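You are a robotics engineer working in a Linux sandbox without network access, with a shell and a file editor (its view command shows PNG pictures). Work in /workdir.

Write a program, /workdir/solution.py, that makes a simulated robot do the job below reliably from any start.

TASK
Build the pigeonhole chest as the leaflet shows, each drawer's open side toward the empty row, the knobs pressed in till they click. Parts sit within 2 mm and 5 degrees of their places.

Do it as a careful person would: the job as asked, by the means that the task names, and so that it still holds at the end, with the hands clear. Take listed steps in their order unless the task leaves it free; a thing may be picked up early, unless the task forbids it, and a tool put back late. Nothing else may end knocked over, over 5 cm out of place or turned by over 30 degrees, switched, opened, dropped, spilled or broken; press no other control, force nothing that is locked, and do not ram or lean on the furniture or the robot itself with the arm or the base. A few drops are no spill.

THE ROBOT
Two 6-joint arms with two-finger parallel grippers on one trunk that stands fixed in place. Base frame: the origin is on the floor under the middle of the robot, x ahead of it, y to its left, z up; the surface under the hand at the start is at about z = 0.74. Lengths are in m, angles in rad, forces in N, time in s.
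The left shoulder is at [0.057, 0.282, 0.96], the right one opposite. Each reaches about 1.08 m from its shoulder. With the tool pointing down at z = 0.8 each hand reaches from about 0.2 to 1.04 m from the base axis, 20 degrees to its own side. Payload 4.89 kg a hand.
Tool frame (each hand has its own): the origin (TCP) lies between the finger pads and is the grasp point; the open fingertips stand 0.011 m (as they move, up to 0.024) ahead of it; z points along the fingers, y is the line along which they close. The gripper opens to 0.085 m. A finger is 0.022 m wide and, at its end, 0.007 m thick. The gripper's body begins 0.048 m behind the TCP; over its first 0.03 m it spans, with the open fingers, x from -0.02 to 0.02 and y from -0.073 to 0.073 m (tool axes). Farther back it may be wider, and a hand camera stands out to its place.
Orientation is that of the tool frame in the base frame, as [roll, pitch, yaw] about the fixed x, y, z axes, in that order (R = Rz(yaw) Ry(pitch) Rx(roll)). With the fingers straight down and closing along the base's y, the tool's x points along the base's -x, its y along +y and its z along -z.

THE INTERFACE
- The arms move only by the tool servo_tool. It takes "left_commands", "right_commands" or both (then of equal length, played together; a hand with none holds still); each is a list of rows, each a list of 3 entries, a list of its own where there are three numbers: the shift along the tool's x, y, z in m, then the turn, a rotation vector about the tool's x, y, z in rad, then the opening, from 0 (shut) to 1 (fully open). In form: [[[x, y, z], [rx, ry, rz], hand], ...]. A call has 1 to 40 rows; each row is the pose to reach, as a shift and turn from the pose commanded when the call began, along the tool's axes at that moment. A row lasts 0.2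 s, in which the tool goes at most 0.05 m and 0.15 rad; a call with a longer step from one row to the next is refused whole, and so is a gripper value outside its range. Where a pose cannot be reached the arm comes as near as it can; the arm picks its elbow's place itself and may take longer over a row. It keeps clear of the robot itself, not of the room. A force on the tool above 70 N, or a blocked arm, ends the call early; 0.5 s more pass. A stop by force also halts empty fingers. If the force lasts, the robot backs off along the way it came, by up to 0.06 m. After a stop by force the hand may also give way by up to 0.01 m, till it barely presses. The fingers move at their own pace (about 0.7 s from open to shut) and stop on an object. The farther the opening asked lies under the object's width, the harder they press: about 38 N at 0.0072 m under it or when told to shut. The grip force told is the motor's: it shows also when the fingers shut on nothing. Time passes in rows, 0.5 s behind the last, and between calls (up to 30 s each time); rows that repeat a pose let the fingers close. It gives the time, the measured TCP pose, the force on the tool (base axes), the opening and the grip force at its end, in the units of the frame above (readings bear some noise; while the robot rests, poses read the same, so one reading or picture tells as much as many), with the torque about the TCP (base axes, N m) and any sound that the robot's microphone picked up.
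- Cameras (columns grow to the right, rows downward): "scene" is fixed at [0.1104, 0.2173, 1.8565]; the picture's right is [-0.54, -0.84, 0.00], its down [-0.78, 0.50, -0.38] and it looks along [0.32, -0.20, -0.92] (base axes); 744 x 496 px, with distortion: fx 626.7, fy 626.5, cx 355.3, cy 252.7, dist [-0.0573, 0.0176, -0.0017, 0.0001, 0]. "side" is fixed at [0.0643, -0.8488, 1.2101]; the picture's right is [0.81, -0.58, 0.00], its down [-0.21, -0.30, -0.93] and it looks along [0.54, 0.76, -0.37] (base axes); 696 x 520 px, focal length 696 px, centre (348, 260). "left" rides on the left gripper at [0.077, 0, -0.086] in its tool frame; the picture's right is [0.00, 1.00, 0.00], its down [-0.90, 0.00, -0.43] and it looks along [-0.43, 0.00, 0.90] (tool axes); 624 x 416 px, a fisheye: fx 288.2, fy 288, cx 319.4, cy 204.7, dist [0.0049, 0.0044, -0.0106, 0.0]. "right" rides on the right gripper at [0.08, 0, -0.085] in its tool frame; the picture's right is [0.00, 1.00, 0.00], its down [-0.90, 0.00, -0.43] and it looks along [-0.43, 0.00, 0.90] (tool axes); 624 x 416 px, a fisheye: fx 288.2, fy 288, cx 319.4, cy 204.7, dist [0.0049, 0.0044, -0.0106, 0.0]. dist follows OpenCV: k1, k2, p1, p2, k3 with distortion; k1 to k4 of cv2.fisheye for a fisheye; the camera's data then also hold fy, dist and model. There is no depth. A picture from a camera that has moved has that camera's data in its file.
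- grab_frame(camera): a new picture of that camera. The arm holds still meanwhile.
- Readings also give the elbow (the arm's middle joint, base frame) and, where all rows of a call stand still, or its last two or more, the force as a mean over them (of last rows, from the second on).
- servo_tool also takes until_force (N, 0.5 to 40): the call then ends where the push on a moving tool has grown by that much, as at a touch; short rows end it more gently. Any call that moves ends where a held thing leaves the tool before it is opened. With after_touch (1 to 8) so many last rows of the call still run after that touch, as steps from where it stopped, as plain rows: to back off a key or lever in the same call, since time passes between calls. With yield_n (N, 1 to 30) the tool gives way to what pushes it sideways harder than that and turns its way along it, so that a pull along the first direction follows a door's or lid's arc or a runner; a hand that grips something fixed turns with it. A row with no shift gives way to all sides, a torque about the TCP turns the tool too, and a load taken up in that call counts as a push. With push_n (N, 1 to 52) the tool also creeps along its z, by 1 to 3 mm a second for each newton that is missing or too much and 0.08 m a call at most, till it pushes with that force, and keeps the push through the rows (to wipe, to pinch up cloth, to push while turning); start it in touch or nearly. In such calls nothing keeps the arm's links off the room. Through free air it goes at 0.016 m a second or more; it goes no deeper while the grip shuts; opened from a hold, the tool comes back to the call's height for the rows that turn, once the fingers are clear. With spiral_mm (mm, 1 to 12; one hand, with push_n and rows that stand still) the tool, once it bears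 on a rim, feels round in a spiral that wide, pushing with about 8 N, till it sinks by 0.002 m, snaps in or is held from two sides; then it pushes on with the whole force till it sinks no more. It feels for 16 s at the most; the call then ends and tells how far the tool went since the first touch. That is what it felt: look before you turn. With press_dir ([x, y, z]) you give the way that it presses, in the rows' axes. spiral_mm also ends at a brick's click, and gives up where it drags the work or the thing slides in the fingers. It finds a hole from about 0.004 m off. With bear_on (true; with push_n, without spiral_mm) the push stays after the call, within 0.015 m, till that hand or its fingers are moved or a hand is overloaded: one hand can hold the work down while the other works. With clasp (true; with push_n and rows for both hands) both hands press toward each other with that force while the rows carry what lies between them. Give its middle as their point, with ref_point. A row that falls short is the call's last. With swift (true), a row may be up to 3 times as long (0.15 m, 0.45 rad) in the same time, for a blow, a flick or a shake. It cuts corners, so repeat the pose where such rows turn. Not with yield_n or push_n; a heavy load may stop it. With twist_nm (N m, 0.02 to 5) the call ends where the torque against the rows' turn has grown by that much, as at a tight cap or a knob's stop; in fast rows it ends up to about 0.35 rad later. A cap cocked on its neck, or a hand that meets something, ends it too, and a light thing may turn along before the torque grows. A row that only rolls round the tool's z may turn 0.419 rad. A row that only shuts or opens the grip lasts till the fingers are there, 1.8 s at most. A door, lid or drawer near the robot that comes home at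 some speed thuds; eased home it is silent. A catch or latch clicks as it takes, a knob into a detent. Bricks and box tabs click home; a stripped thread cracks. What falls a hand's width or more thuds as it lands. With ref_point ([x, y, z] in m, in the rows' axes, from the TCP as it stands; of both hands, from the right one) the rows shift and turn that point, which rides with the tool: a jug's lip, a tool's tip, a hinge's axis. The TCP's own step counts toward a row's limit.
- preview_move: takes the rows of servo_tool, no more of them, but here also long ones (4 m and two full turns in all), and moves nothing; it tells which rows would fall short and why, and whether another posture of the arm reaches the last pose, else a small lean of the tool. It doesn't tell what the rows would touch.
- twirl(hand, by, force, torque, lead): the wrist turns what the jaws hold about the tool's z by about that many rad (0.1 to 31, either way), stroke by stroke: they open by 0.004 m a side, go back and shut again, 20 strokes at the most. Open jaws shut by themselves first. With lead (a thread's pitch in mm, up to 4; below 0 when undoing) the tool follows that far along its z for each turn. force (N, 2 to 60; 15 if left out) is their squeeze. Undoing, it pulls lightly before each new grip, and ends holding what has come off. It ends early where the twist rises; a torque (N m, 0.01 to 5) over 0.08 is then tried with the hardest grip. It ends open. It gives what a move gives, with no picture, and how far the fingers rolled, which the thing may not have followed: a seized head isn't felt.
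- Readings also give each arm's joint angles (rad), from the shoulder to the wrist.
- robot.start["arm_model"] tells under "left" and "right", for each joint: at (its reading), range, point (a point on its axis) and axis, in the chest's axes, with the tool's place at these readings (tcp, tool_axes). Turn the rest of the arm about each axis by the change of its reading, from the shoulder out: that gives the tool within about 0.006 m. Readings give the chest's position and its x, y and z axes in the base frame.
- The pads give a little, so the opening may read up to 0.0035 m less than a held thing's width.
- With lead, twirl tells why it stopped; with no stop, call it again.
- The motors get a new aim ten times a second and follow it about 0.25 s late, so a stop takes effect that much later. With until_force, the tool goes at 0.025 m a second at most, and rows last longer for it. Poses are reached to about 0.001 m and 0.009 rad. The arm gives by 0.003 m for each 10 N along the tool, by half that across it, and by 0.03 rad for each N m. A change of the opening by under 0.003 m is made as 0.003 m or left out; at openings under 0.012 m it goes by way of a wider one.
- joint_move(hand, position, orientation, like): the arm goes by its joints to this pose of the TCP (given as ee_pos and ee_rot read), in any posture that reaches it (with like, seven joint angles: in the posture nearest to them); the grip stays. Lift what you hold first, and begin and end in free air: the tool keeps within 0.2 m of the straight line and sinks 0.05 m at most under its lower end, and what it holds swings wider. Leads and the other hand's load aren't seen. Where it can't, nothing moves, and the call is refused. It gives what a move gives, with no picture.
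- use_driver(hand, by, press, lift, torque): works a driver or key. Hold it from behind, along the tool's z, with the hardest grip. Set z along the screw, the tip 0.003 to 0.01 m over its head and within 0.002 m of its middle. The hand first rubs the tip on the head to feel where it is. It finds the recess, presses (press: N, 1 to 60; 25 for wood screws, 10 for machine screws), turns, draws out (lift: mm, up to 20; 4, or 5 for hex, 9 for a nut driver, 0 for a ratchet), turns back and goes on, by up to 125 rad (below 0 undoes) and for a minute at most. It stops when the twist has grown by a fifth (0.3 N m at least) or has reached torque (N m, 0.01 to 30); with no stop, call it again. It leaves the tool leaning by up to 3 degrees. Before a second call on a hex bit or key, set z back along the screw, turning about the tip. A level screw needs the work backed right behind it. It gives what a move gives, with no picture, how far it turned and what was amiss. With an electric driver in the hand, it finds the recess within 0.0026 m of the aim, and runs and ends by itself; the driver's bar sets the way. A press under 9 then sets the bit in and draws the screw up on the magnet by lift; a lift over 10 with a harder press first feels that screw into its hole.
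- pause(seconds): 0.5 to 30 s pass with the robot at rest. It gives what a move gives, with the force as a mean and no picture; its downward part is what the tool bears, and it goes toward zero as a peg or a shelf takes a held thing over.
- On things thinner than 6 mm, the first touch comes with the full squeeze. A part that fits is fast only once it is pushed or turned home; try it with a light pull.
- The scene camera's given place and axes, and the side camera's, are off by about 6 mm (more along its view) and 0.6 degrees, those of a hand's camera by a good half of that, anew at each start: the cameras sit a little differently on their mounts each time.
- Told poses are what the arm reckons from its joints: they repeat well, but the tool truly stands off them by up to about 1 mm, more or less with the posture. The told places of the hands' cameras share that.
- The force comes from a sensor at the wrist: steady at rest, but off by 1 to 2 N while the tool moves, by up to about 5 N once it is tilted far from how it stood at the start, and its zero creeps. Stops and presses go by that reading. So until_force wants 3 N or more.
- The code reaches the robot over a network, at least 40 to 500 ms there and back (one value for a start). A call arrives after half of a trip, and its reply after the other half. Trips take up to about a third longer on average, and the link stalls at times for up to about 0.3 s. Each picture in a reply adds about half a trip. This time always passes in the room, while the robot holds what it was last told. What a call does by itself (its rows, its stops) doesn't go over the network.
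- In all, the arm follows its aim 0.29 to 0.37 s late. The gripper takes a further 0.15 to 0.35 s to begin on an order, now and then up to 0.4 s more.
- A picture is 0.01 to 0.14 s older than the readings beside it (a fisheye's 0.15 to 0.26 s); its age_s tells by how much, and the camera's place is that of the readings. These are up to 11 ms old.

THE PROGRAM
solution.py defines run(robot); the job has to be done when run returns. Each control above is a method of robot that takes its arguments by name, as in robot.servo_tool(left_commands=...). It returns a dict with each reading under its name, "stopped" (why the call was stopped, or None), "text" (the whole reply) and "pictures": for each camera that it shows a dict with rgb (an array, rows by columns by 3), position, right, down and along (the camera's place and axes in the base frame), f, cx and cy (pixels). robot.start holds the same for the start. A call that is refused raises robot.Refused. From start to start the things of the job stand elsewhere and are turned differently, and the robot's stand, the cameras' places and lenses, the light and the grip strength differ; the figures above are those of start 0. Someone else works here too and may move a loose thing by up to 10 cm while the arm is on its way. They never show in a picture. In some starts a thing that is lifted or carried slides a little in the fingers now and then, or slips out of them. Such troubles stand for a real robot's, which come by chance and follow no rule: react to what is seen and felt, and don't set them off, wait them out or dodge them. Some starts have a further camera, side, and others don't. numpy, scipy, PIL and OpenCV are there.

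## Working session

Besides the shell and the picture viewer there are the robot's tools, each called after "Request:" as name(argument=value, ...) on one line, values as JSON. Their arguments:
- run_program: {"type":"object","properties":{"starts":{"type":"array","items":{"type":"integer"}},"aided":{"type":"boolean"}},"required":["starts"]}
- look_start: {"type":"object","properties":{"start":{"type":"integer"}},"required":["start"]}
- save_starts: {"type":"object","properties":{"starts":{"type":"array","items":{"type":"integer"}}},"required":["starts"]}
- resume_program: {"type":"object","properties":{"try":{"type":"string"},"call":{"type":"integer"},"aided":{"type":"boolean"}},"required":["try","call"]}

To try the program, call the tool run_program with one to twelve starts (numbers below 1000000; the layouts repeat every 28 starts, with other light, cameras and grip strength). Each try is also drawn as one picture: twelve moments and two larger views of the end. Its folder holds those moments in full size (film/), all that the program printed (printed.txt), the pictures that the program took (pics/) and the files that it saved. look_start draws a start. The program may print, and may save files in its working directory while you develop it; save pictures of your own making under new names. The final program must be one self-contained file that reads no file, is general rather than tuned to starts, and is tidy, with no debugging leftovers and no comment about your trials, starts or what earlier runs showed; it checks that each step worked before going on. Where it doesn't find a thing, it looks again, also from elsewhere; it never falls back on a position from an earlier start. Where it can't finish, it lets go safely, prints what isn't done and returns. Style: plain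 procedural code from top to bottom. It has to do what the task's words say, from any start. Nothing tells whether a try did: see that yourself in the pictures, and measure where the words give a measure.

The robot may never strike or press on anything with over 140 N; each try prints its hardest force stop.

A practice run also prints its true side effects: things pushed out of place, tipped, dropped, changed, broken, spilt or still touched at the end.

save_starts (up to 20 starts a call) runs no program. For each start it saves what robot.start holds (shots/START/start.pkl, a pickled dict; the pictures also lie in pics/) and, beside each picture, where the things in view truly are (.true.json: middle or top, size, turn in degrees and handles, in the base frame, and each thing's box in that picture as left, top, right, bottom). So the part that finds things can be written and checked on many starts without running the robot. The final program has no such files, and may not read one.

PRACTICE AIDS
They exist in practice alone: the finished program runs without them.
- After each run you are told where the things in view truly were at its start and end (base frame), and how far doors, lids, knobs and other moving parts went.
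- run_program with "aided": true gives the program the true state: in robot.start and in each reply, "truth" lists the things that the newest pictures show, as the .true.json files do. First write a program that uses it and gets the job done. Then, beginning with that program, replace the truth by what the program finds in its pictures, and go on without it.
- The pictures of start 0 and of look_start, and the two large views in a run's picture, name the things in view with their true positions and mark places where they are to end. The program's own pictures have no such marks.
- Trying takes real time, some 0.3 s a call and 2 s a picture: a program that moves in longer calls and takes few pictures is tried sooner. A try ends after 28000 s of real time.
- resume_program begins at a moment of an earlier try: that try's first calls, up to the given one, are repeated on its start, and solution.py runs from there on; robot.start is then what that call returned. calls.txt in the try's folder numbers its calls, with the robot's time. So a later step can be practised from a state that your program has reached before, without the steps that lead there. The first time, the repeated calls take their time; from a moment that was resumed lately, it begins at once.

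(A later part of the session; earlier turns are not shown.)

Request:
run_program(starts=[212,213,214,215,216,217,218,219,220,221,222,223])

```text
start 212: the program ran to its end; ended at 1960 s after 656 calls; force stops 0; side effects: none; picture: runs/050_start212/film.png
truly, at the start (base frame, m): pigeonhole case middle [0.635, 0.069, 0.782], turned 84.0 degrees; slotted shelf middle [0.61, 0.32, 0.781], turned -90.0 degrees; slotted shelf middle [0.65, 0.32, 0.781], turned -90.0 degrees; slotted upright middle [0.69, 0.32, 0.781], turned -90.0 degrees; slotted upright middle [0.73, 0.32, 0.781], turned -90.0 degrees; small drawer middle [0.508, -0.099, 0.775], turned 21.0 degrees; small drawer middle [0.544, -0.203, 0.775], turned -171.0 degrees; small drawer middle [0.64, -0.168, 0.775], turned 60.0 degrees; small drawer middle [0.812, -0.299, 0.775], turned 178.0 degrees; small drawer middle [0.585, -0.401, 0.775], turned 21.0 degrees; small drawer middle [0.633, -0.282, 0.775], turned -130.0 degrees; edge strip middle [0.485, 0.061, 0.745], turned 93.0 degrees; edge strip middle [0.452, -0.376, 0.745], turned -97.0 degrees; maple knob middle [0.502, 0.465, 0.75], turned -79.0 degrees; maple knob middle [0.824, 0.296, 0.75], turned 162.0 degrees; maple knob middle [0.495, 0.221, 0.75], turned 47.0 degrees
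truly, at the end (base frame, m): pigeonhole case middle [0.634, 0.069, 0.782], turned 84.0 degrees; slotted shelf middle [0.662, 0.066, 0.781], turned 84.0 degrees; slotted shelf middle [0.606, 0.072, 0.781], turned 84.0 degrees; slotted upright middle [0.631, 0.038, 0.781], turned 174.0 degrees; slotted upright middle [0.638, 0.1, 0.781], turned 174.0 degrees; small drawer middle [0.697, 0.124, 0.781], turned -96.0 degrees; small drawer middle [0.641, 0.131, 0.781], turned -96.0 degrees; small drawer middle [0.683, 0.001, 0.781], turned -96.0 degrees; small drawer middle [0.627, 0.007, 0.781], turned -96.0 degrees; small drawer middle [0.634, 0.069, 0.781], turned -96.0 degrees; small drawer middle [0.69, 0.063, 0.781], turned -96.0 degrees; edge strip middle [0.544, 0.078, 0.821], turned 84.0 degrees; edge strip middle [0.724, 0.059, 0.821], turned 84.0 degrees; maple knob middle [0.697, 0.124, 0.823], turned 126.0 degrees; maple knob middle [0.627, 0.007, 0.823], turned -63.0 degrees; maple knob middle [0.641, 0.131, 0.823], turned 132.0 degrees
Trouble with the shelf: the part slipped out of the fingers.
Trouble with the knob: the part is not where it was.

start 213: the program ran to its end; ended at 1657 s after 633 calls; force stops 0; side effects: none; picture: runs/050_start213/film.png
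truly, at the start (base frame, m): pigeonhole case middle [0.603, 0.079, 0.782], turned 8.0 degrees; slotted shelf middle [0.56, 0.37, 0.781], turned -90.0 degrees; slotted shelf middle [0.6, 0.37, 0.781], turned -90.0 degrees; slotted upright middle [0.64, 0.37, 0.781], turned -90.0 degrees; slotted upright middle [0.68, 0.37, 0.781], turned -90.0 degrees; small drawer middle [0.661, -0.107, 0.775], turned 74.0 degrees; small drawer middle [0.433, -0.321, 0.775], turned -146.0 degrees; small drawer middle [0.737, -0.318, 0.775], turned -85.0 degrees; small drawer middle [0.55, -0.128, 0.775], turned -63.0 degrees; small drawer middle [0.59, -0.372, 0.775], turned -84.0 degrees; small drawer middle [0.551, -0.273, 0.775], turned 47.0 degrees; edge strip middle [0.383, 0.169, 0.745], turned -93.0 degrees; edge strip middle [0.396, -0.085, 0.745], turned 83.0 degrees; maple knob middle [0.545, 0.511, 0.75], turned 173.0 degrees; maple knob middle [0.526, 0.239, 0.75], turned -45.0 degrees; maple knob middle [0.644, 0.517, 0.75], turned 74.0 degrees
truly, at the end (base frame, m): pigeonhole case middle [0.602, 0.079, 0.782], turned 9.0 degrees; slotted shelf middle [0.606, 0.051, 0.781], turned -171.0 degrees; slotted shelf middle [0.598, 0.107, 0.781], turned -171.0 degrees; slotted upright middle [0.572, 0.074, 0.781], turned 99.0 degrees; slotted upright middle [0.633, 0.083, 0.781], turned 99.0 degrees; small drawer middle [0.664, 0.088, 0.781], turned -171.0 degrees; small drawer middle [0.602, 0.079, 0.781], turned -171.0 degrees; small drawer middle [0.549, 0.014, 0.781], turned -171.0 degrees; small drawer middle [0.672, 0.032, 0.781], turned -171.0 degrees; small drawer middle [0.61, 0.023, 0.781], turned -171.0 degrees; small drawer middle [0.541, 0.07, 0.781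], turned -172.0 degrees; edge strip middle [0.616, -0.011, 0.821], turned -171.0 degrees; edge strip middle [0.589, 0.167, 0.821], turned -171.0 degrees; maple knob middle [0.672, 0.032, 0.823], turned 146.0 degrees; maple knob middle [0.664, 0.088, 0.823], turned 157.0 degrees; maple knob middle [0.61, 0.023, 0.823], turned 120.0 degrees

start 214: the program ran to its end; ended at 2142 s after 758 calls; force stops 0; side effects: none; picture: runs/050_start214/film.png
truly, at the start (base frame, m): pigeonhole case middle [0.504, -0.01, 0.782], turned 178.0 degrees; slotted shelf middle [0.51, 0.22, 0.781], turned -90.0 degrees; slotted shelf middle [0.55, 0.22, 0.781], turned -90.0 degrees; slotted upright middle [0.59, 0.22, 0.781], turned -90.0 degrees; slotted upright middle [0.63, 0.22, 0.781], turned -90.0 degrees; small drawer middle [0.484, -0.221, 0.775], turned -120.0 degrees; small drawer middle [0.581, -0.566, 0.775], turned -142.0 degrees; small drawer middle [0.525, -0.403, 0.775], turned 77.0 degrees; small drawer middle [0.6, -0.254, 0.775], turned 70.0 degrees; small drawer middle [0.641, -0.358, 0.775], turned 13.0 degrees; small drawer middle [0.432, -0.39, 0.775], turned -110.0 degrees; edge strip middle [0.348, -0.084, 0.745], turned -92.0 degrees; edge strip middle [0.339, -0.328, 0.745], turned -77.0 degrees; maple knob middle [0.338, 0.079, 0.75], turned 78.0 degrees; maple knob middle [0.471, 0.163, 0.75], turned -38.0 degrees; maple knob middle [0.713, 0.245, 0.75], turned -13.0 degrees
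truly, at the end (base frame, m): pigeonhole case middle [0.505, -0.01, 0.782], turned 178.0 degrees; slotted shelf middle [0.506, 0.018, 0.781], turned 178.0 degrees; slotted shelf middle [0.504, -0.038, 0.781], turned 178.0 degrees; slotted upright middle [0.536, -0.011, 0.781], turned -92.0 degrees; slotted upright middle [0.474, -0.009, 0.781], turned -92.0 degrees; small drawer middle [0.566, -0.012, 0.781], turned -2.0 degrees; small drawer middle [0.569, 0.043, 0.781], turned -2.0 degrees; small drawer middle [0.445, 0.049, 0.781], turned -2.0 degrees; small drawer middle [0.443, -0.007, 0.781], turned -2.0 degrees; small drawer middle [0.505, -0.01, 0.781], turned -2.0 degrees; small drawer middle [0.508, 0.046, 0.781], turned -2.0 degrees; edge strip middle [0.501, -0.1, 0.821], turned 178.0 degrees; edge strip middle [0.508, 0.08, 0.821], turned -2.0 degrees; maple knob middle [0.508, 0.046, 0.823], turned -116.0 degrees; maple knob middle [0.505, -0.01, 0.823], turned 145.0 degrees; maple knob middle [0.445, 0.049, 0.823], turned 104.0 degrees
Trouble with the drawer: the part is not where it was.
Trouble with the knob: the part could not be lined up.
Trouble with the knob: the part is not where it was.
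Trouble with the knob: the knob has turned in the fingers.

start 215: the program ran to its end; ended at 1743 s after 657 calls; force stops 0; side effects: none; picture: runs/050_start215/film.png
truly, at the start (base frame, m): pigeonhole case middle [0.67, -0.059, 0.782], turned -90.0 degrees; slotted shelf middle [0.61, 0.22, 0.781], turned -90.0 degrees; slotted shelf middle [0.65, 0.22, 0.781], turned -90.0 degrees; slotted upright middle [0.69, 0.22, 0.781], turned -90.0 degrees; slotted upright middle [0.73, 0.22, 0.781], turned -90.0 degrees; small drawer middle [0.543, -0.239, 0.775], turned 117.0 degrees; small drawer middle [0.582, -0.442, 0.775], turned -140.0 degrees; small drawer middle [0.689, -0.475, 0.775], turned -90.0 degrees; small drawer middle [0.711, -0.216, 0.775], turned -73.0 degrees; small drawer middle [0.731, -0.352, 0.775], turned 87.0 degrees; small drawer middle [0.481, -0.515, 0.775], turned 11.0 degrees; edge strip middle [0.542, 0.009, 0.745], turned 92.0 degrees; edge strip middle [0.47, -0.288, 0.745], turned 93.0 degrees; maple knob middle [0.428, 0.219, 0.749], turned 124.0 degrees; maple knob middle [0.444, 0.278, 0.75], turned 166.0 degrees; maple knob middle [0.77, 0.195, 0.75], turned -161.0 degrees
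truly, at the end (base frame, m): pigeonhole case middle [0.669, -0.059, 0.782], turned -90.0 degrees; slotted shelf middle [0.697, -0.059, 0.781], turned -90.0 degrees; slotted shelf middle [0.641, -0.059, 0.781], turned -90.0 degrees; slotted upright middle [0.669, -0.09, 0.781], turned 0.0 degrees; slotted upright middle [0.669, -0.028, 0.781], turned 0.0 degrees; small drawer middle [0.725, 0.003, 0.781], turned -90.0 degrees; small drawer middle [0.725, -0.121, 0.781], turned -90.0 degrees; small drawer middle [0.725, -0.059, 0.781], turned -90.0 degrees; small drawer middle [0.669, -0.12, 0.781], turned -90.0 degrees; small drawer middle [0.668, 0.003, 0.781], turned -90.0 degrees; small drawer middle [0.668, -0.059, 0.781], turned -90.0 degrees; edge strip middle [0.579, -0.059, 0.821], turned 90.0 degrees; edge strip middle [0.76, -0.059, 0.821], turned 90.0 degrees; maple knob middle [0.725, -0.121, 0.823], turned -11.0 degrees; maple knob middle [0.669, -0.12, 0.823], turned 114.0 degrees; maple knob middle [0.668, 0.003, 0.823], turned 34.0 degrees
Trouble with the knob: the part is not where it was.

start 216: the program ran to its end; ended at 1741 s after 655 calls; force stops 0; side effects: none; picture: runs/050_start216/film.png
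truly, at the start (base frame, m): pigeonhole case middle [0.66, -0.055, 0.782], turned -89.0 degrees; slotted shelf middle [0.66, 0.22, 0.781], turned -90.0 degrees; slotted shelf middle [0.7, 0.22, 0.781], turned -90.0 degrees; slotted upright middle [0.74, 0.22, 0.781], turned -90.0 degrees; slotted upright middle [0.78, 0.22, 0.781], turned -90.0 degrees; small drawer middle [0.666, -0.318, 0.775], turned -14.0 degrees; small drawer middle [0.796, -0.227, 0.775], turned -84.0 degrees; small drawer middle [0.56, -0.247, 0.775], turned 73.0 degrees; small drawer middle [0.824, -0.454, 0.775], turned 153.0 degrees; small drawer middle [0.879, -0.34, 0.775], turned 53.0 degrees; small drawer middle [0.668, -0.418, 0.775], turned 42.0 degrees; edge strip middle [0.504, -0.018, 0.745], turned -104.0 degrees; edge strip middle [0.518, -0.415, 0.745], turned -64.0 degrees; maple knob middle [0.829, 0.313, 0.75], turned 94.0 degrees; maple knob middle [0.686, 0.36, 0.75], turned -52.0 degrees; maple knob middle [0.586, 0.093, 0.75], turned 89.0 degrees
truly, at the end (base frame, m): pigeonhole case middle [0.66, -0.056, 0.782], turned -89.0 degrees; slotted shelf middle [0.687, -0.055, 0.781], turned -89.0 degrees; slotted shelf middle [0.631, -0.056, 0.781], turned -89.0 degrees; slotted upright middle [0.66, -0.087, 0.781], turned 1.0 degrees; slotted upright middle [0.659, -0.025, 0.781], turned 1.0 degrees; small drawer middle [0.658, 0.006, 0.781], turned -89.0 degrees; small drawer middle [0.716, -0.055, 0.781], turned -89.0 degrees; small drawer middle [0.66, -0.118, 0.781], turned -89.0 degrees; small drawer middle [0.66, -0.056, 0.781], turned -89.0 degrees; small drawer middle [0.716, -0.117, 0.781], turned -89.0 degrees; small drawer middle [0.715, 0.007, 0.781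], turned -89.0 degrees; edge strip middle [0.569, -0.057, 0.821], turned -89.0 degrees; edge strip middle [0.75, -0.055, 0.821], turned 91.0 degrees; maple knob middle [0.715, 0.007, 0.823], turned 169.0 degrees; maple knob middle [0.716, -0.117, 0.823], turned 135.0 degrees; maple knob middle [0.658, 0.006, 0.823], turned 144.0 degrees
Trouble with the drawer: the part is not where it was.
Trouble with the knob: the part is not where it was.

start 217: the program ran to its end; ended at 1612 s after 628 calls; force stops 0; side effects: none; picture: runs/050_start217/film.png
truly, at the start (base frame, m): pigeonhole case middle [0.759, 0.035, 0.782], turned -82.0 degrees; slotted shelf middle [0.71, 0.27, 0.781], turned -90.0 degrees; slotted shelf middle [0.75, 0.27, 0.781], turned -90.0 degrees; slotted upright middle [0.79, 0.27, 0.781], turned -90.0 degrees; slotted upright middle [0.83, 0.27, 0.781], turned -90.0 degrees; small drawer middle [0.954, -0.439, 0.775], turned 63.0 degrees; small drawer middle [0.792, -0.505, 0.775], turned 110.0 degrees; small drawer middle [0.597, -0.203, 0.775], turned 128.0 degrees; small drawer middle [0.724, -0.257, 0.775], turned 154.0 degrees; small drawer middle [0.868, -0.268, 0.775], turned 23.0 degrees; small drawer middle [0.781, -0.158, 0.775], turned -74.0 degrees; edge strip middle [0.563, -0.035, 0.745], turned 81.0 degrees; edge strip middle [0.628, -0.363, 0.745], turned -108.0 degrees; maple knob middle [0.674, 0.194, 0.75], turned -167.0 degrees; maple knob middle [0.539, 0.116, 0.75], turned 47.0 degrees; maple knob middle [0.6, 0.42, 0.75], turned -45.0 degrees
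truly, at the end (base frame, m): pigeonhole case middle [0.76, 0.036, 0.782], turned -82.0 degrees; slotted shelf middle [0.787, 0.04, 0.781], turned -82.0 degrees; slotted shelf middle [0.732, 0.032, 0.781], turned -82.0 degrees; slotted upright middle [0.764, 0.005, 0.781], turned 7.0 degrees; slotted upright middle [0.756, 0.067, 0.781], turned 8.0 degrees; small drawer middle [0.767, -0.025, 0.781], turned -82.0 degrees; small drawer middle [0.823, -0.018, 0.781], turned -83.0 degrees; small drawer middle [0.807, 0.105, 0.781], turned -83.0 degrees; small drawer middle [0.751, 0.098, 0.781], turned -82.0 degrees; small drawer middle [0.759, 0.036, 0.781], turned -82.0 degrees; small drawer middle [0.815, 0.043, 0.781], turned -83.0 degrees; edge strip middle [0.849, 0.048, 0.821], turned 98.0 degrees; edge strip middle [0.67, 0.025, 0.821], turned -83.0 degrees; maple knob middle [0.759, 0.036, 0.823], turned 120.0 degrees; maple knob middle [0.815, 0.043, 0.823], turned 143.0 degrees; maple knob middle [0.807, 0.105, 0.823], turned 145.0 degrees

start 218: the program ran to its end; ended at 1815 s after 651 calls; force stops 0; side effects: none; picture: runs/050_start218/film.png
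truly, at the start (base frame, m): pigeonhole case middle [0.575, 0.0, 0.782], turned -90.0 degrees; slotted shelf middle [0.56, 0.27, 0.781], turned -90.0 degrees; slotted shelf middle [0.6, 0.27, 0.781], turned -90.0 degrees; slotted upright middle [0.64, 0.27, 0.781], turned -90.0 degrees; slotted upright middle [0.68, 0.27, 0.781], turned -90.0 degrees; small drawer middle [0.538, -0.191, 0.775], turned -31.0 degrees; small drawer middle [0.804, -0.357, 0.775], turned 143.0 degrees; small drawer middle [0.629, -0.411, 0.775], turned 63.0 degrees; small drawer middle [0.626, -0.189, 0.775], turned -92.0 degrees; small drawer middle [0.696, -0.3, 0.775], turned 175.0 degrees; small drawer middle [0.594, -0.314, 0.775], turned -2.0 degrees; edge strip middle [0.429, -0.207, 0.745], turned 103.0 degrees; edge strip middle [0.539, -0.465, 0.745], turned 85.0 degrees; maple knob middle [0.844, 0.254, 0.75], turned 173.0 degrees; maple knob middle [0.466, 0.14, 0.75], turned -157.0 degrees; maple knob middle [0.38, 0.247, 0.75], turned -68.0 degrees
truly, at the end (base frame, m): pigeonhole case middle [0.575, 0.0, 0.782], turned -90.0 degrees; slotted shelf middle [0.603, -0.001, 0.781], turned -90.0 degrees; slotted shelf middle [0.546, 0.0, 0.781], turned -90.0 degrees; slotted upright middle [0.575, -0.031, 0.781], turned 0.0 degrees; slotted upright middle [0.575, 0.031, 0.781], turned 0.0 degrees; small drawer middle [0.631, -0.063, 0.781], turned -90.0 degrees; small drawer middle [0.575, 0.061, 0.781], turned -90.0 degrees; small drawer middle [0.631, 0.061, 0.781], turned -90.0 degrees; small drawer middle [0.631, -0.001, 0.781], turned -90.0 degrees; small drawer middle [0.574, -0.063, 0.781], turned -90.0 degrees; small drawer middle [0.575, -0.001, 0.781],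 turned -90.0 degrees; edge strip middle [0.485, -0.001, 0.821], turned 90.0 degrees; edge strip middle [0.665, -0.001, 0.821], turned -90.0 degrees; maple knob middle [0.575, -0.001, 0.823], turned 117.0 degrees; maple knob middle [0.631, -0.063, 0.823], turned 150.0 degrees; maple knob middle [0.631, -0.001, 0.823], turned 115.0 degrees
Trouble with the strip: the fingers did not close on the part.

start 219: the program ran to its end; ended at 1745 s after 647 calls; force stops 0; side effects: none; picture: runs/050_start219/film.png
truly, at the start (base frame, m): pigeonhole case middle [0.555, 0.015, 0.782], turned -87.0 degrees; slotted shelf middle [0.56, 0.27, 0.781], turned -90.0 degrees; slotted shelf middle [0.6, 0.27, 0.781], turned -90.0 degrees; slotted upright middle [0.64, 0.27, 0.781], turned -90.0 degrees; slotted upright middle [0.68, 0.27, 0.781], turned -90.0 degrees; small drawer middle [0.669, -0.478, 0.775], turned -17.0 degrees; small drawer middle [0.617, -0.287, 0.775], turned -94.0 degrees; small drawer middle [0.576, -0.446, 0.775], turned 98.0 degrees; small drawer middle [0.662, -0.176, 0.775], turned 3.0 degrees; small drawer middle [0.473, -0.336, 0.775], turned -25.0 degrees; small drawer middle [0.507, -0.191, 0.775], turned -6.0 degrees; edge strip middle [0.42, 0.025, 0.745], turned -89.0 degrees; edge strip middle [0.379, -0.23, 0.745], turned 86.0 degrees; maple knob middle [0.384, 0.234, 0.75], turned -109.0 degrees; maple knob middle [0.717, 0.272, 0.75], turned 124.0 degrees; maple knob middle [0.379, 0.173, 0.75], turned -70.0 degrees
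truly, at the end (base frame, m): pigeonhole case middle [0.555, 0.015, 0.782], turned -87.0 degrees; slotted shelf middle [0.583, 0.016, 0.781], turned -87.0 degrees; slotted shelf middle [0.527, 0.013, 0.781], turned -87.0 degrees; slotted upright middle [0.557, -0.016, 0.781], turned 3.0 degrees; slotted upright middle [0.553, 0.046, 0.781], turned 3.0 degrees; small drawer middle [0.559, -0.047, 0.781], turned -87.0 degrees; small drawer middle [0.607, 0.08, 0.781], turned -87.0 degrees; small drawer middle [0.611, 0.018, 0.781], turned -87.0 degrees; small drawer middle [0.555, 0.015, 0.781], turned -87.0 degrees; small drawer middle [0.615, -0.044, 0.781], turned -87.0 degrees; small drawer middle [0.551, 0.077, 0.781], turned -87.0 degrees; edge strip middle [0.465, 0.01, 0.821], turned -86.0 degrees; edge strip middle [0.645, 0.02, 0.821], turned 93.0 degrees; maple knob middle [0.555, 0.015, 0.823], turned 126.0 degrees; maple knob middle [0.551, 0.077, 0.823], turned 161.0 degrees; maple knob middle [0.559, -0.047, 0.823], turned 170.0 degrees
Trouble with the drawer: the part slipped out of the fingers.

start 220: the program ran to its end; ended at 1700 s after 633 calls; force stops 0; side effects: none; picture: runs/050_start220/film.png
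truly, at the start (base frame, m): pigeonhole case middle [0.699, -0.137, 0.782], turned 82.0 degrees; slotted shelf middle [0.66, 0.17, 0.781], turned -90.0 degrees; slotted shelf middle [0.7, 0.17, 0.781], turned -90.0 degrees; slotted upright middle [0.74, 0.17, 0.781], turned -90.0 degrees; slotted upright middle [0.78, 0.17, 0.781], turned -90.0 degrees; small drawer middle [0.72, -0.359, 0.775], turned 122.0 degrees; small drawer middle [0.926, -0.377, 0.775], turned -81.0 degrees; small drawer middle [0.605, -0.502, 0.775], turned -20.0 degrees; small drawer middle [0.82, -0.365, 0.775], turned -139.0 degrees; small drawer middle [0.509, -0.194, 0.775], turned 57.0 degrees; small drawer middle [0.699, -0.54, 0.775], turned -51.0 degrees; edge strip middle [0.491, -0.018, 0.745], turned -91.0 degrees; edge strip middle [0.5, -0.413, 0.745], turned -93.0 degrees; maple knob middle [0.627, 0.058, 0.75], turned 143.0 degrees; maple knob middle [0.55, 0.045, 0.75], turned -73.0 degrees; maple knob middle [0.583, 0.342, 0.75], turned -174.0 degrees
truly, at the end (base frame, m): pigeonhole case middle [0.699, -0.137, 0.782], turned 82.0 degrees; slotted shelf middle [0.727, -0.141, 0.781], turned -98.0 degrees; slotted shelf middle [0.671, -0.133, 0.781], turned -98.0 degrees; slotted upright middle [0.695, -0.167, 0.781], turned -8.0 degrees; slotted upright middle [0.704, -0.106, 0.781], turned -8.0 degrees; small drawer middle [0.755, -0.145, 0.781], turned -98.0 degrees; small drawer middle [0.69, -0.198, 0.781], turned -98.0 degrees; small drawer middle [0.699, -0.136, 0.781], turned -98.0 degrees; small drawer middle [0.708, -0.076, 0.781], turned -98.0 degrees; small drawer middle [0.764, -0.083, 0.781], turned -98.0 degrees; small drawer middle [0.746, -0.206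, 0.781], turned -98.0 degrees; edge strip middle [0.789, -0.15, 0.821], turned -98.0 degrees; edge strip middle [0.611, -0.124, 0.821], turned 82.0 degrees; maple knob middle [0.69, -0.198, 0.823], turned 95.0 degrees; maple knob middle [0.746, -0.206, 0.823], turned -145.0 degrees; maple knob middle [0.764, -0.083, 0.823], turned 125.0 degrees

start 221: the program ran to its end; ended at 1584 s after 621 calls; force stops 0; side effects: none; picture: runs/050_start221/film.png
truly, at the start (base frame, m): pigeonhole case middle [0.579, 0.029, 0.782], turned -73.0 degrees; slotted shelf middle [0.56, 0.27, 0.781], turned -90.0 degrees; slotted shelf middle [0.6, 0.27, 0.781], turned -90.0 degrees; slotted upright middle [0.64, 0.27, 0.781], turned -90.0 degrees; slotted upright middle [0.68, 0.27, 0.781], turned -90.0 degrees; small drawer middle [0.454, -0.189, 0.775], turned -23.0 degrees; small drawer middle [0.561, -0.505, 0.775], turned -66.0 degrees; small drawer middle [0.573, -0.403, 0.775], turned -67.0 degrees; small drawer middle [0.599, -0.176, 0.775], turned 91.0 degrees; small drawer middle [0.415, -0.373, 0.775], turned 108.0 degrees; small drawer middle [0.724, -0.269, 0.775], turned -180.0 degrees; edge strip middle [0.419, 0.059, 0.745], turned -95.0 degrees; edge strip middle [0.385, -0.198, 0.745], turned 92.0 degrees; maple knob middle [0.367, 0.272, 0.75], turned 17.0 degrees; maple knob middle [0.728, 0.253, 0.748], turned 10.0 degrees; maple knob middle [0.492, 0.18, 0.75], turned 59.0 degrees
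truly, at the end (base frame, m): pigeonhole case middle [0.579, 0.028, 0.782], turned -73.0 degrees; slotted shelf middle [0.606, 0.036, 0.781], turned -73.0 degrees; slotted shelf middle [0.552, 0.02, 0.781], turned -73.0 degrees; slotted upright middle [0.588, -0.001, 0.781], turned 17.0 degrees; slotted upright middle [0.57, 0.058, 0.781], turned 17.0 degrees; small drawer middle [0.578, 0.028, 0.781], turned -73.0 degrees; small drawer middle [0.561, 0.087, 0.781], turned -73.0 degrees; small drawer middle [0.651, -0.016, 0.781], turned -73.0 degrees; small drawer middle [0.614, 0.104, 0.781], turned -73.0 degrees; small drawer middle [0.632, 0.044, 0.781], turned -73.0 degrees; small drawer middle [0.597, -0.032, 0.781], turned -73.0 degrees; edge strip middle [0.493, 0.003, 0.821], turned -73.0 degrees; edge strip middle [0.666, 0.054, 0.821], turned 107.0 degrees; maple knob middle [0.561, 0.087, 0.823], turned 141.0 degrees; maple knob middle [0.614, 0.104, 0.823], turned 73.0 degrees; maple knob middle [0.597, -0.032, 0.823], turned -112.0 degrees

start 222: the program ran to its end; ended at 1607 s after 609 calls; force stops 0; side effects: none; picture: runs/050_start222/film.png
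truly, at the start (base frame, m): pigeonhole case middle [0.63, -0.04, 0.782], turned -77.0 degrees; slotted shelf middle [0.61, 0.22, 0.781], turned -90.0 degrees; slotted shelf middle [0.65, 0.22, 0.781], turned -90.0 degrees; slotted upright middle [0.69, 0.22, 0.781], turned -90.0 degrees; slotted upright middle [0.73, 0.22, 0.781], turned -90.0 degrees; small drawer middle [0.517, -0.224, 0.775], turned 124.0 degrees; small drawer middle [0.608, -0.395, 0.775], turned 142.0 degrees; small drawer middle [0.523, -0.479, 0.775], turned -84.0 degrees; small drawer middle [0.68, -0.268, 0.775], turned -165.0 degrees; small drawer middle [0.863, -0.374, 0.775], turned -171.0 degrees; small drawer middle [0.722, -0.386, 0.775], turned 120.0 degrees; edge strip middle [0.472, -0.059, 0.745], turned -91.0 degrees; edge strip middle [0.444, -0.297, 0.745], turned -88.0 degrees; maple knob middle [0.423, 0.186, 0.75], turned 136.0 degrees; maple knob middle [0.624, 0.371, 0.75], turned 144.0 degrees; maple knob middle [0.444, 0.333, 0.75], turned -77.0 degrees
truly, at the end (base frame, m): pigeonhole case middle [0.63, -0.041, 0.782], turned -77.0 degrees; slotted shelf middle [0.657, -0.034, 0.781], turned -77.0 degrees; slotted shelf middle [0.603, -0.047, 0.781], turned -77.0 degrees; slotted upright middle [0.637, -0.071, 0.781], turned 13.0 degrees; slotted upright middle [0.623, -0.011, 0.781], turned 13.0 degrees; small drawer middle [0.67, 0.033, 0.781], turned -77.0 degrees; small drawer middle [0.644, -0.101, 0.781], turned -77.0 degrees; small drawer middle [0.684, -0.028, 0.781], turned -77.0 degrees; small drawer middle [0.615, 0.019, 0.781], turned -77.0 degrees; small drawer middle [0.63, -0.041, 0.781], turned -77.0 degrees; small drawer middle [0.699,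 -0.088, 0.781], turned -77.0 degrees; edge strip middle [0.542, -0.061, 0.821], turned -77.0 degrees; edge strip middle [0.718, -0.02, 0.821], turned -77.0 degrees; maple knob middle [0.63, -0.041, 0.823], turned 127.0 degrees; maple knob middle [0.67, 0.033, 0.823], turned 150.0 degrees; maple knob middle [0.699, -0.088, 0.823], turned 149.0 degrees

start 223: the program ran to its end; ended at 1718 s after 629 calls; force stops 0; side effects: none; picture: runs/050_start223/film.png
truly, at the start (base frame, m): pigeonhole case middle [0.617, -0.005, 0.782], turned -92.0 degrees; slotted shelf middle [0.61, 0.27, 0.781], turned -90.0 degrees; slotted shelf middle [0.65, 0.27, 0.781], turned -90.0 degrees; slotted upright middle [0.69, 0.27, 0.781], turned -90.0 degrees; slotted upright middle [0.73, 0.27, 0.781], turned -90.0 degrees; small drawer middle [0.609, -0.216, 0.775], turned 41.0 degrees; small drawer middle [0.46, -0.11, 0.775], turned 113.0 degrees; small drawer middle [0.703, -0.168, 0.775], turned -156.0 degrees; small drawer middle [0.887, -0.359, 0.775], turned 32.0 degrees; small drawer middle [0.629, -0.372, 0.775], turned 10.0 degrees; small drawer middle [0.782, -0.466, 0.775], turned -167.0 degrees; edge strip middle [0.435, 0.055, 0.745], turned 91.0 degrees; edge strip middle [0.5, -0.357, 0.745], turned 75.0 degrees; maple knob middle [0.571, 0.288, 0.75], turned -119.0 degrees; maple knob middle [0.439, 0.342, 0.75], turned 65.0 degrees; maple knob middle [0.488, 0.046, 0.75], turned -66.0 degrees
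truly, at the end (base frame, m): pigeonhole case middle [0.617, -0.005, 0.782], turned -92.0 degrees; slotted shelf middle [0.645, -0.005, 0.781], turned -91.0 degrees; slotted shelf middle [0.588, -0.004, 0.781], turned -92.0 degrees; slotted upright middle [0.616, -0.035, 0.781], turned -2.0 degrees; slotted upright middle [0.617, 0.027, 0.781], turned -2.0 degrees; small drawer middle [0.673, -0.006, 0.781], turned -92.0 degrees; small drawer middle [0.674, 0.056, 0.781], turned -91.0 degrees; small drawer middle [0.615, -0.067, 0.781], turned -91.0 degrees; small drawer middle [0.616, -0.005, 0.781], turned -92.0 degrees; small drawer middle [0.671, -0.069, 0.781], turned -92.0 degrees; small drawer middle [0.618, 0.058, 0.781], turned -92.0 degrees; edge strip middle [0.707, -0.008, 0.821], turned 88.0 degrees; edge strip middle [0.527, -0.003, 0.821], turned 89.0 degrees; maple knob middle [0.616, -0.005, 0.823], turned 147.0 degrees; maple knob middle [0.615, -0.067, 0.823], turned 153.0 degrees; maple knob middle [0.618, 0.058, 0.823], turned -108.0 degrees
```

```bash
cd /workdir; cat ends.py; python ends.py 050; cmp solution.py runs/050_start223/solution.py && echo same
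```

```text
import sys,glob,json,cv2,numpy as np
tiles=[]
for d in sorted(glob.glob('runs/%s_start*'%sys.argv[1])):
    im=cv2.imread(sorted(glob.glob(d+'/film/11_*.png'))[-1]); c=json.load(open(d+'/pics/000_scene.json'))
    R=np.array([c['right'],c['down'],c['along']]); p=np.array(c['position'])
    xs=np.linspace(0.95,0.3,325); ys=np.linspace(0.38,-0.38,380)
    P=np.stack(np.broadcast_arrays(xs[:,None],ys[None],0.82),-1).reshape(-1,3)
    uv,_=cv2.projectPoints((P-p)@R.T,np.zeros(3),np.zeros(3),np.array([[c['f'],0,c['cx']],[0,c['fy'],c['cy']],[0,0,1]]),np.array(c['dist'],float))
    uv=(uv.reshape(325,380,2)*im.shape[1]/744).astype(np.float32)
    t=cv2.remap(im,uv[...,0],uv[...,1],cv2.INTER_CUBIC); cv2.putText(t,d.split('start')[1],(5,20),0,.7,(0,255,255),2); tiles.append(t)
while len(tiles)%4: tiles.append(tiles[0]*0)
cv2.imwrite('v/a.png',np.vstack([np.hstack(tiles[k:k+4]) for k in range(0,len(tiles),4)]))
same
```

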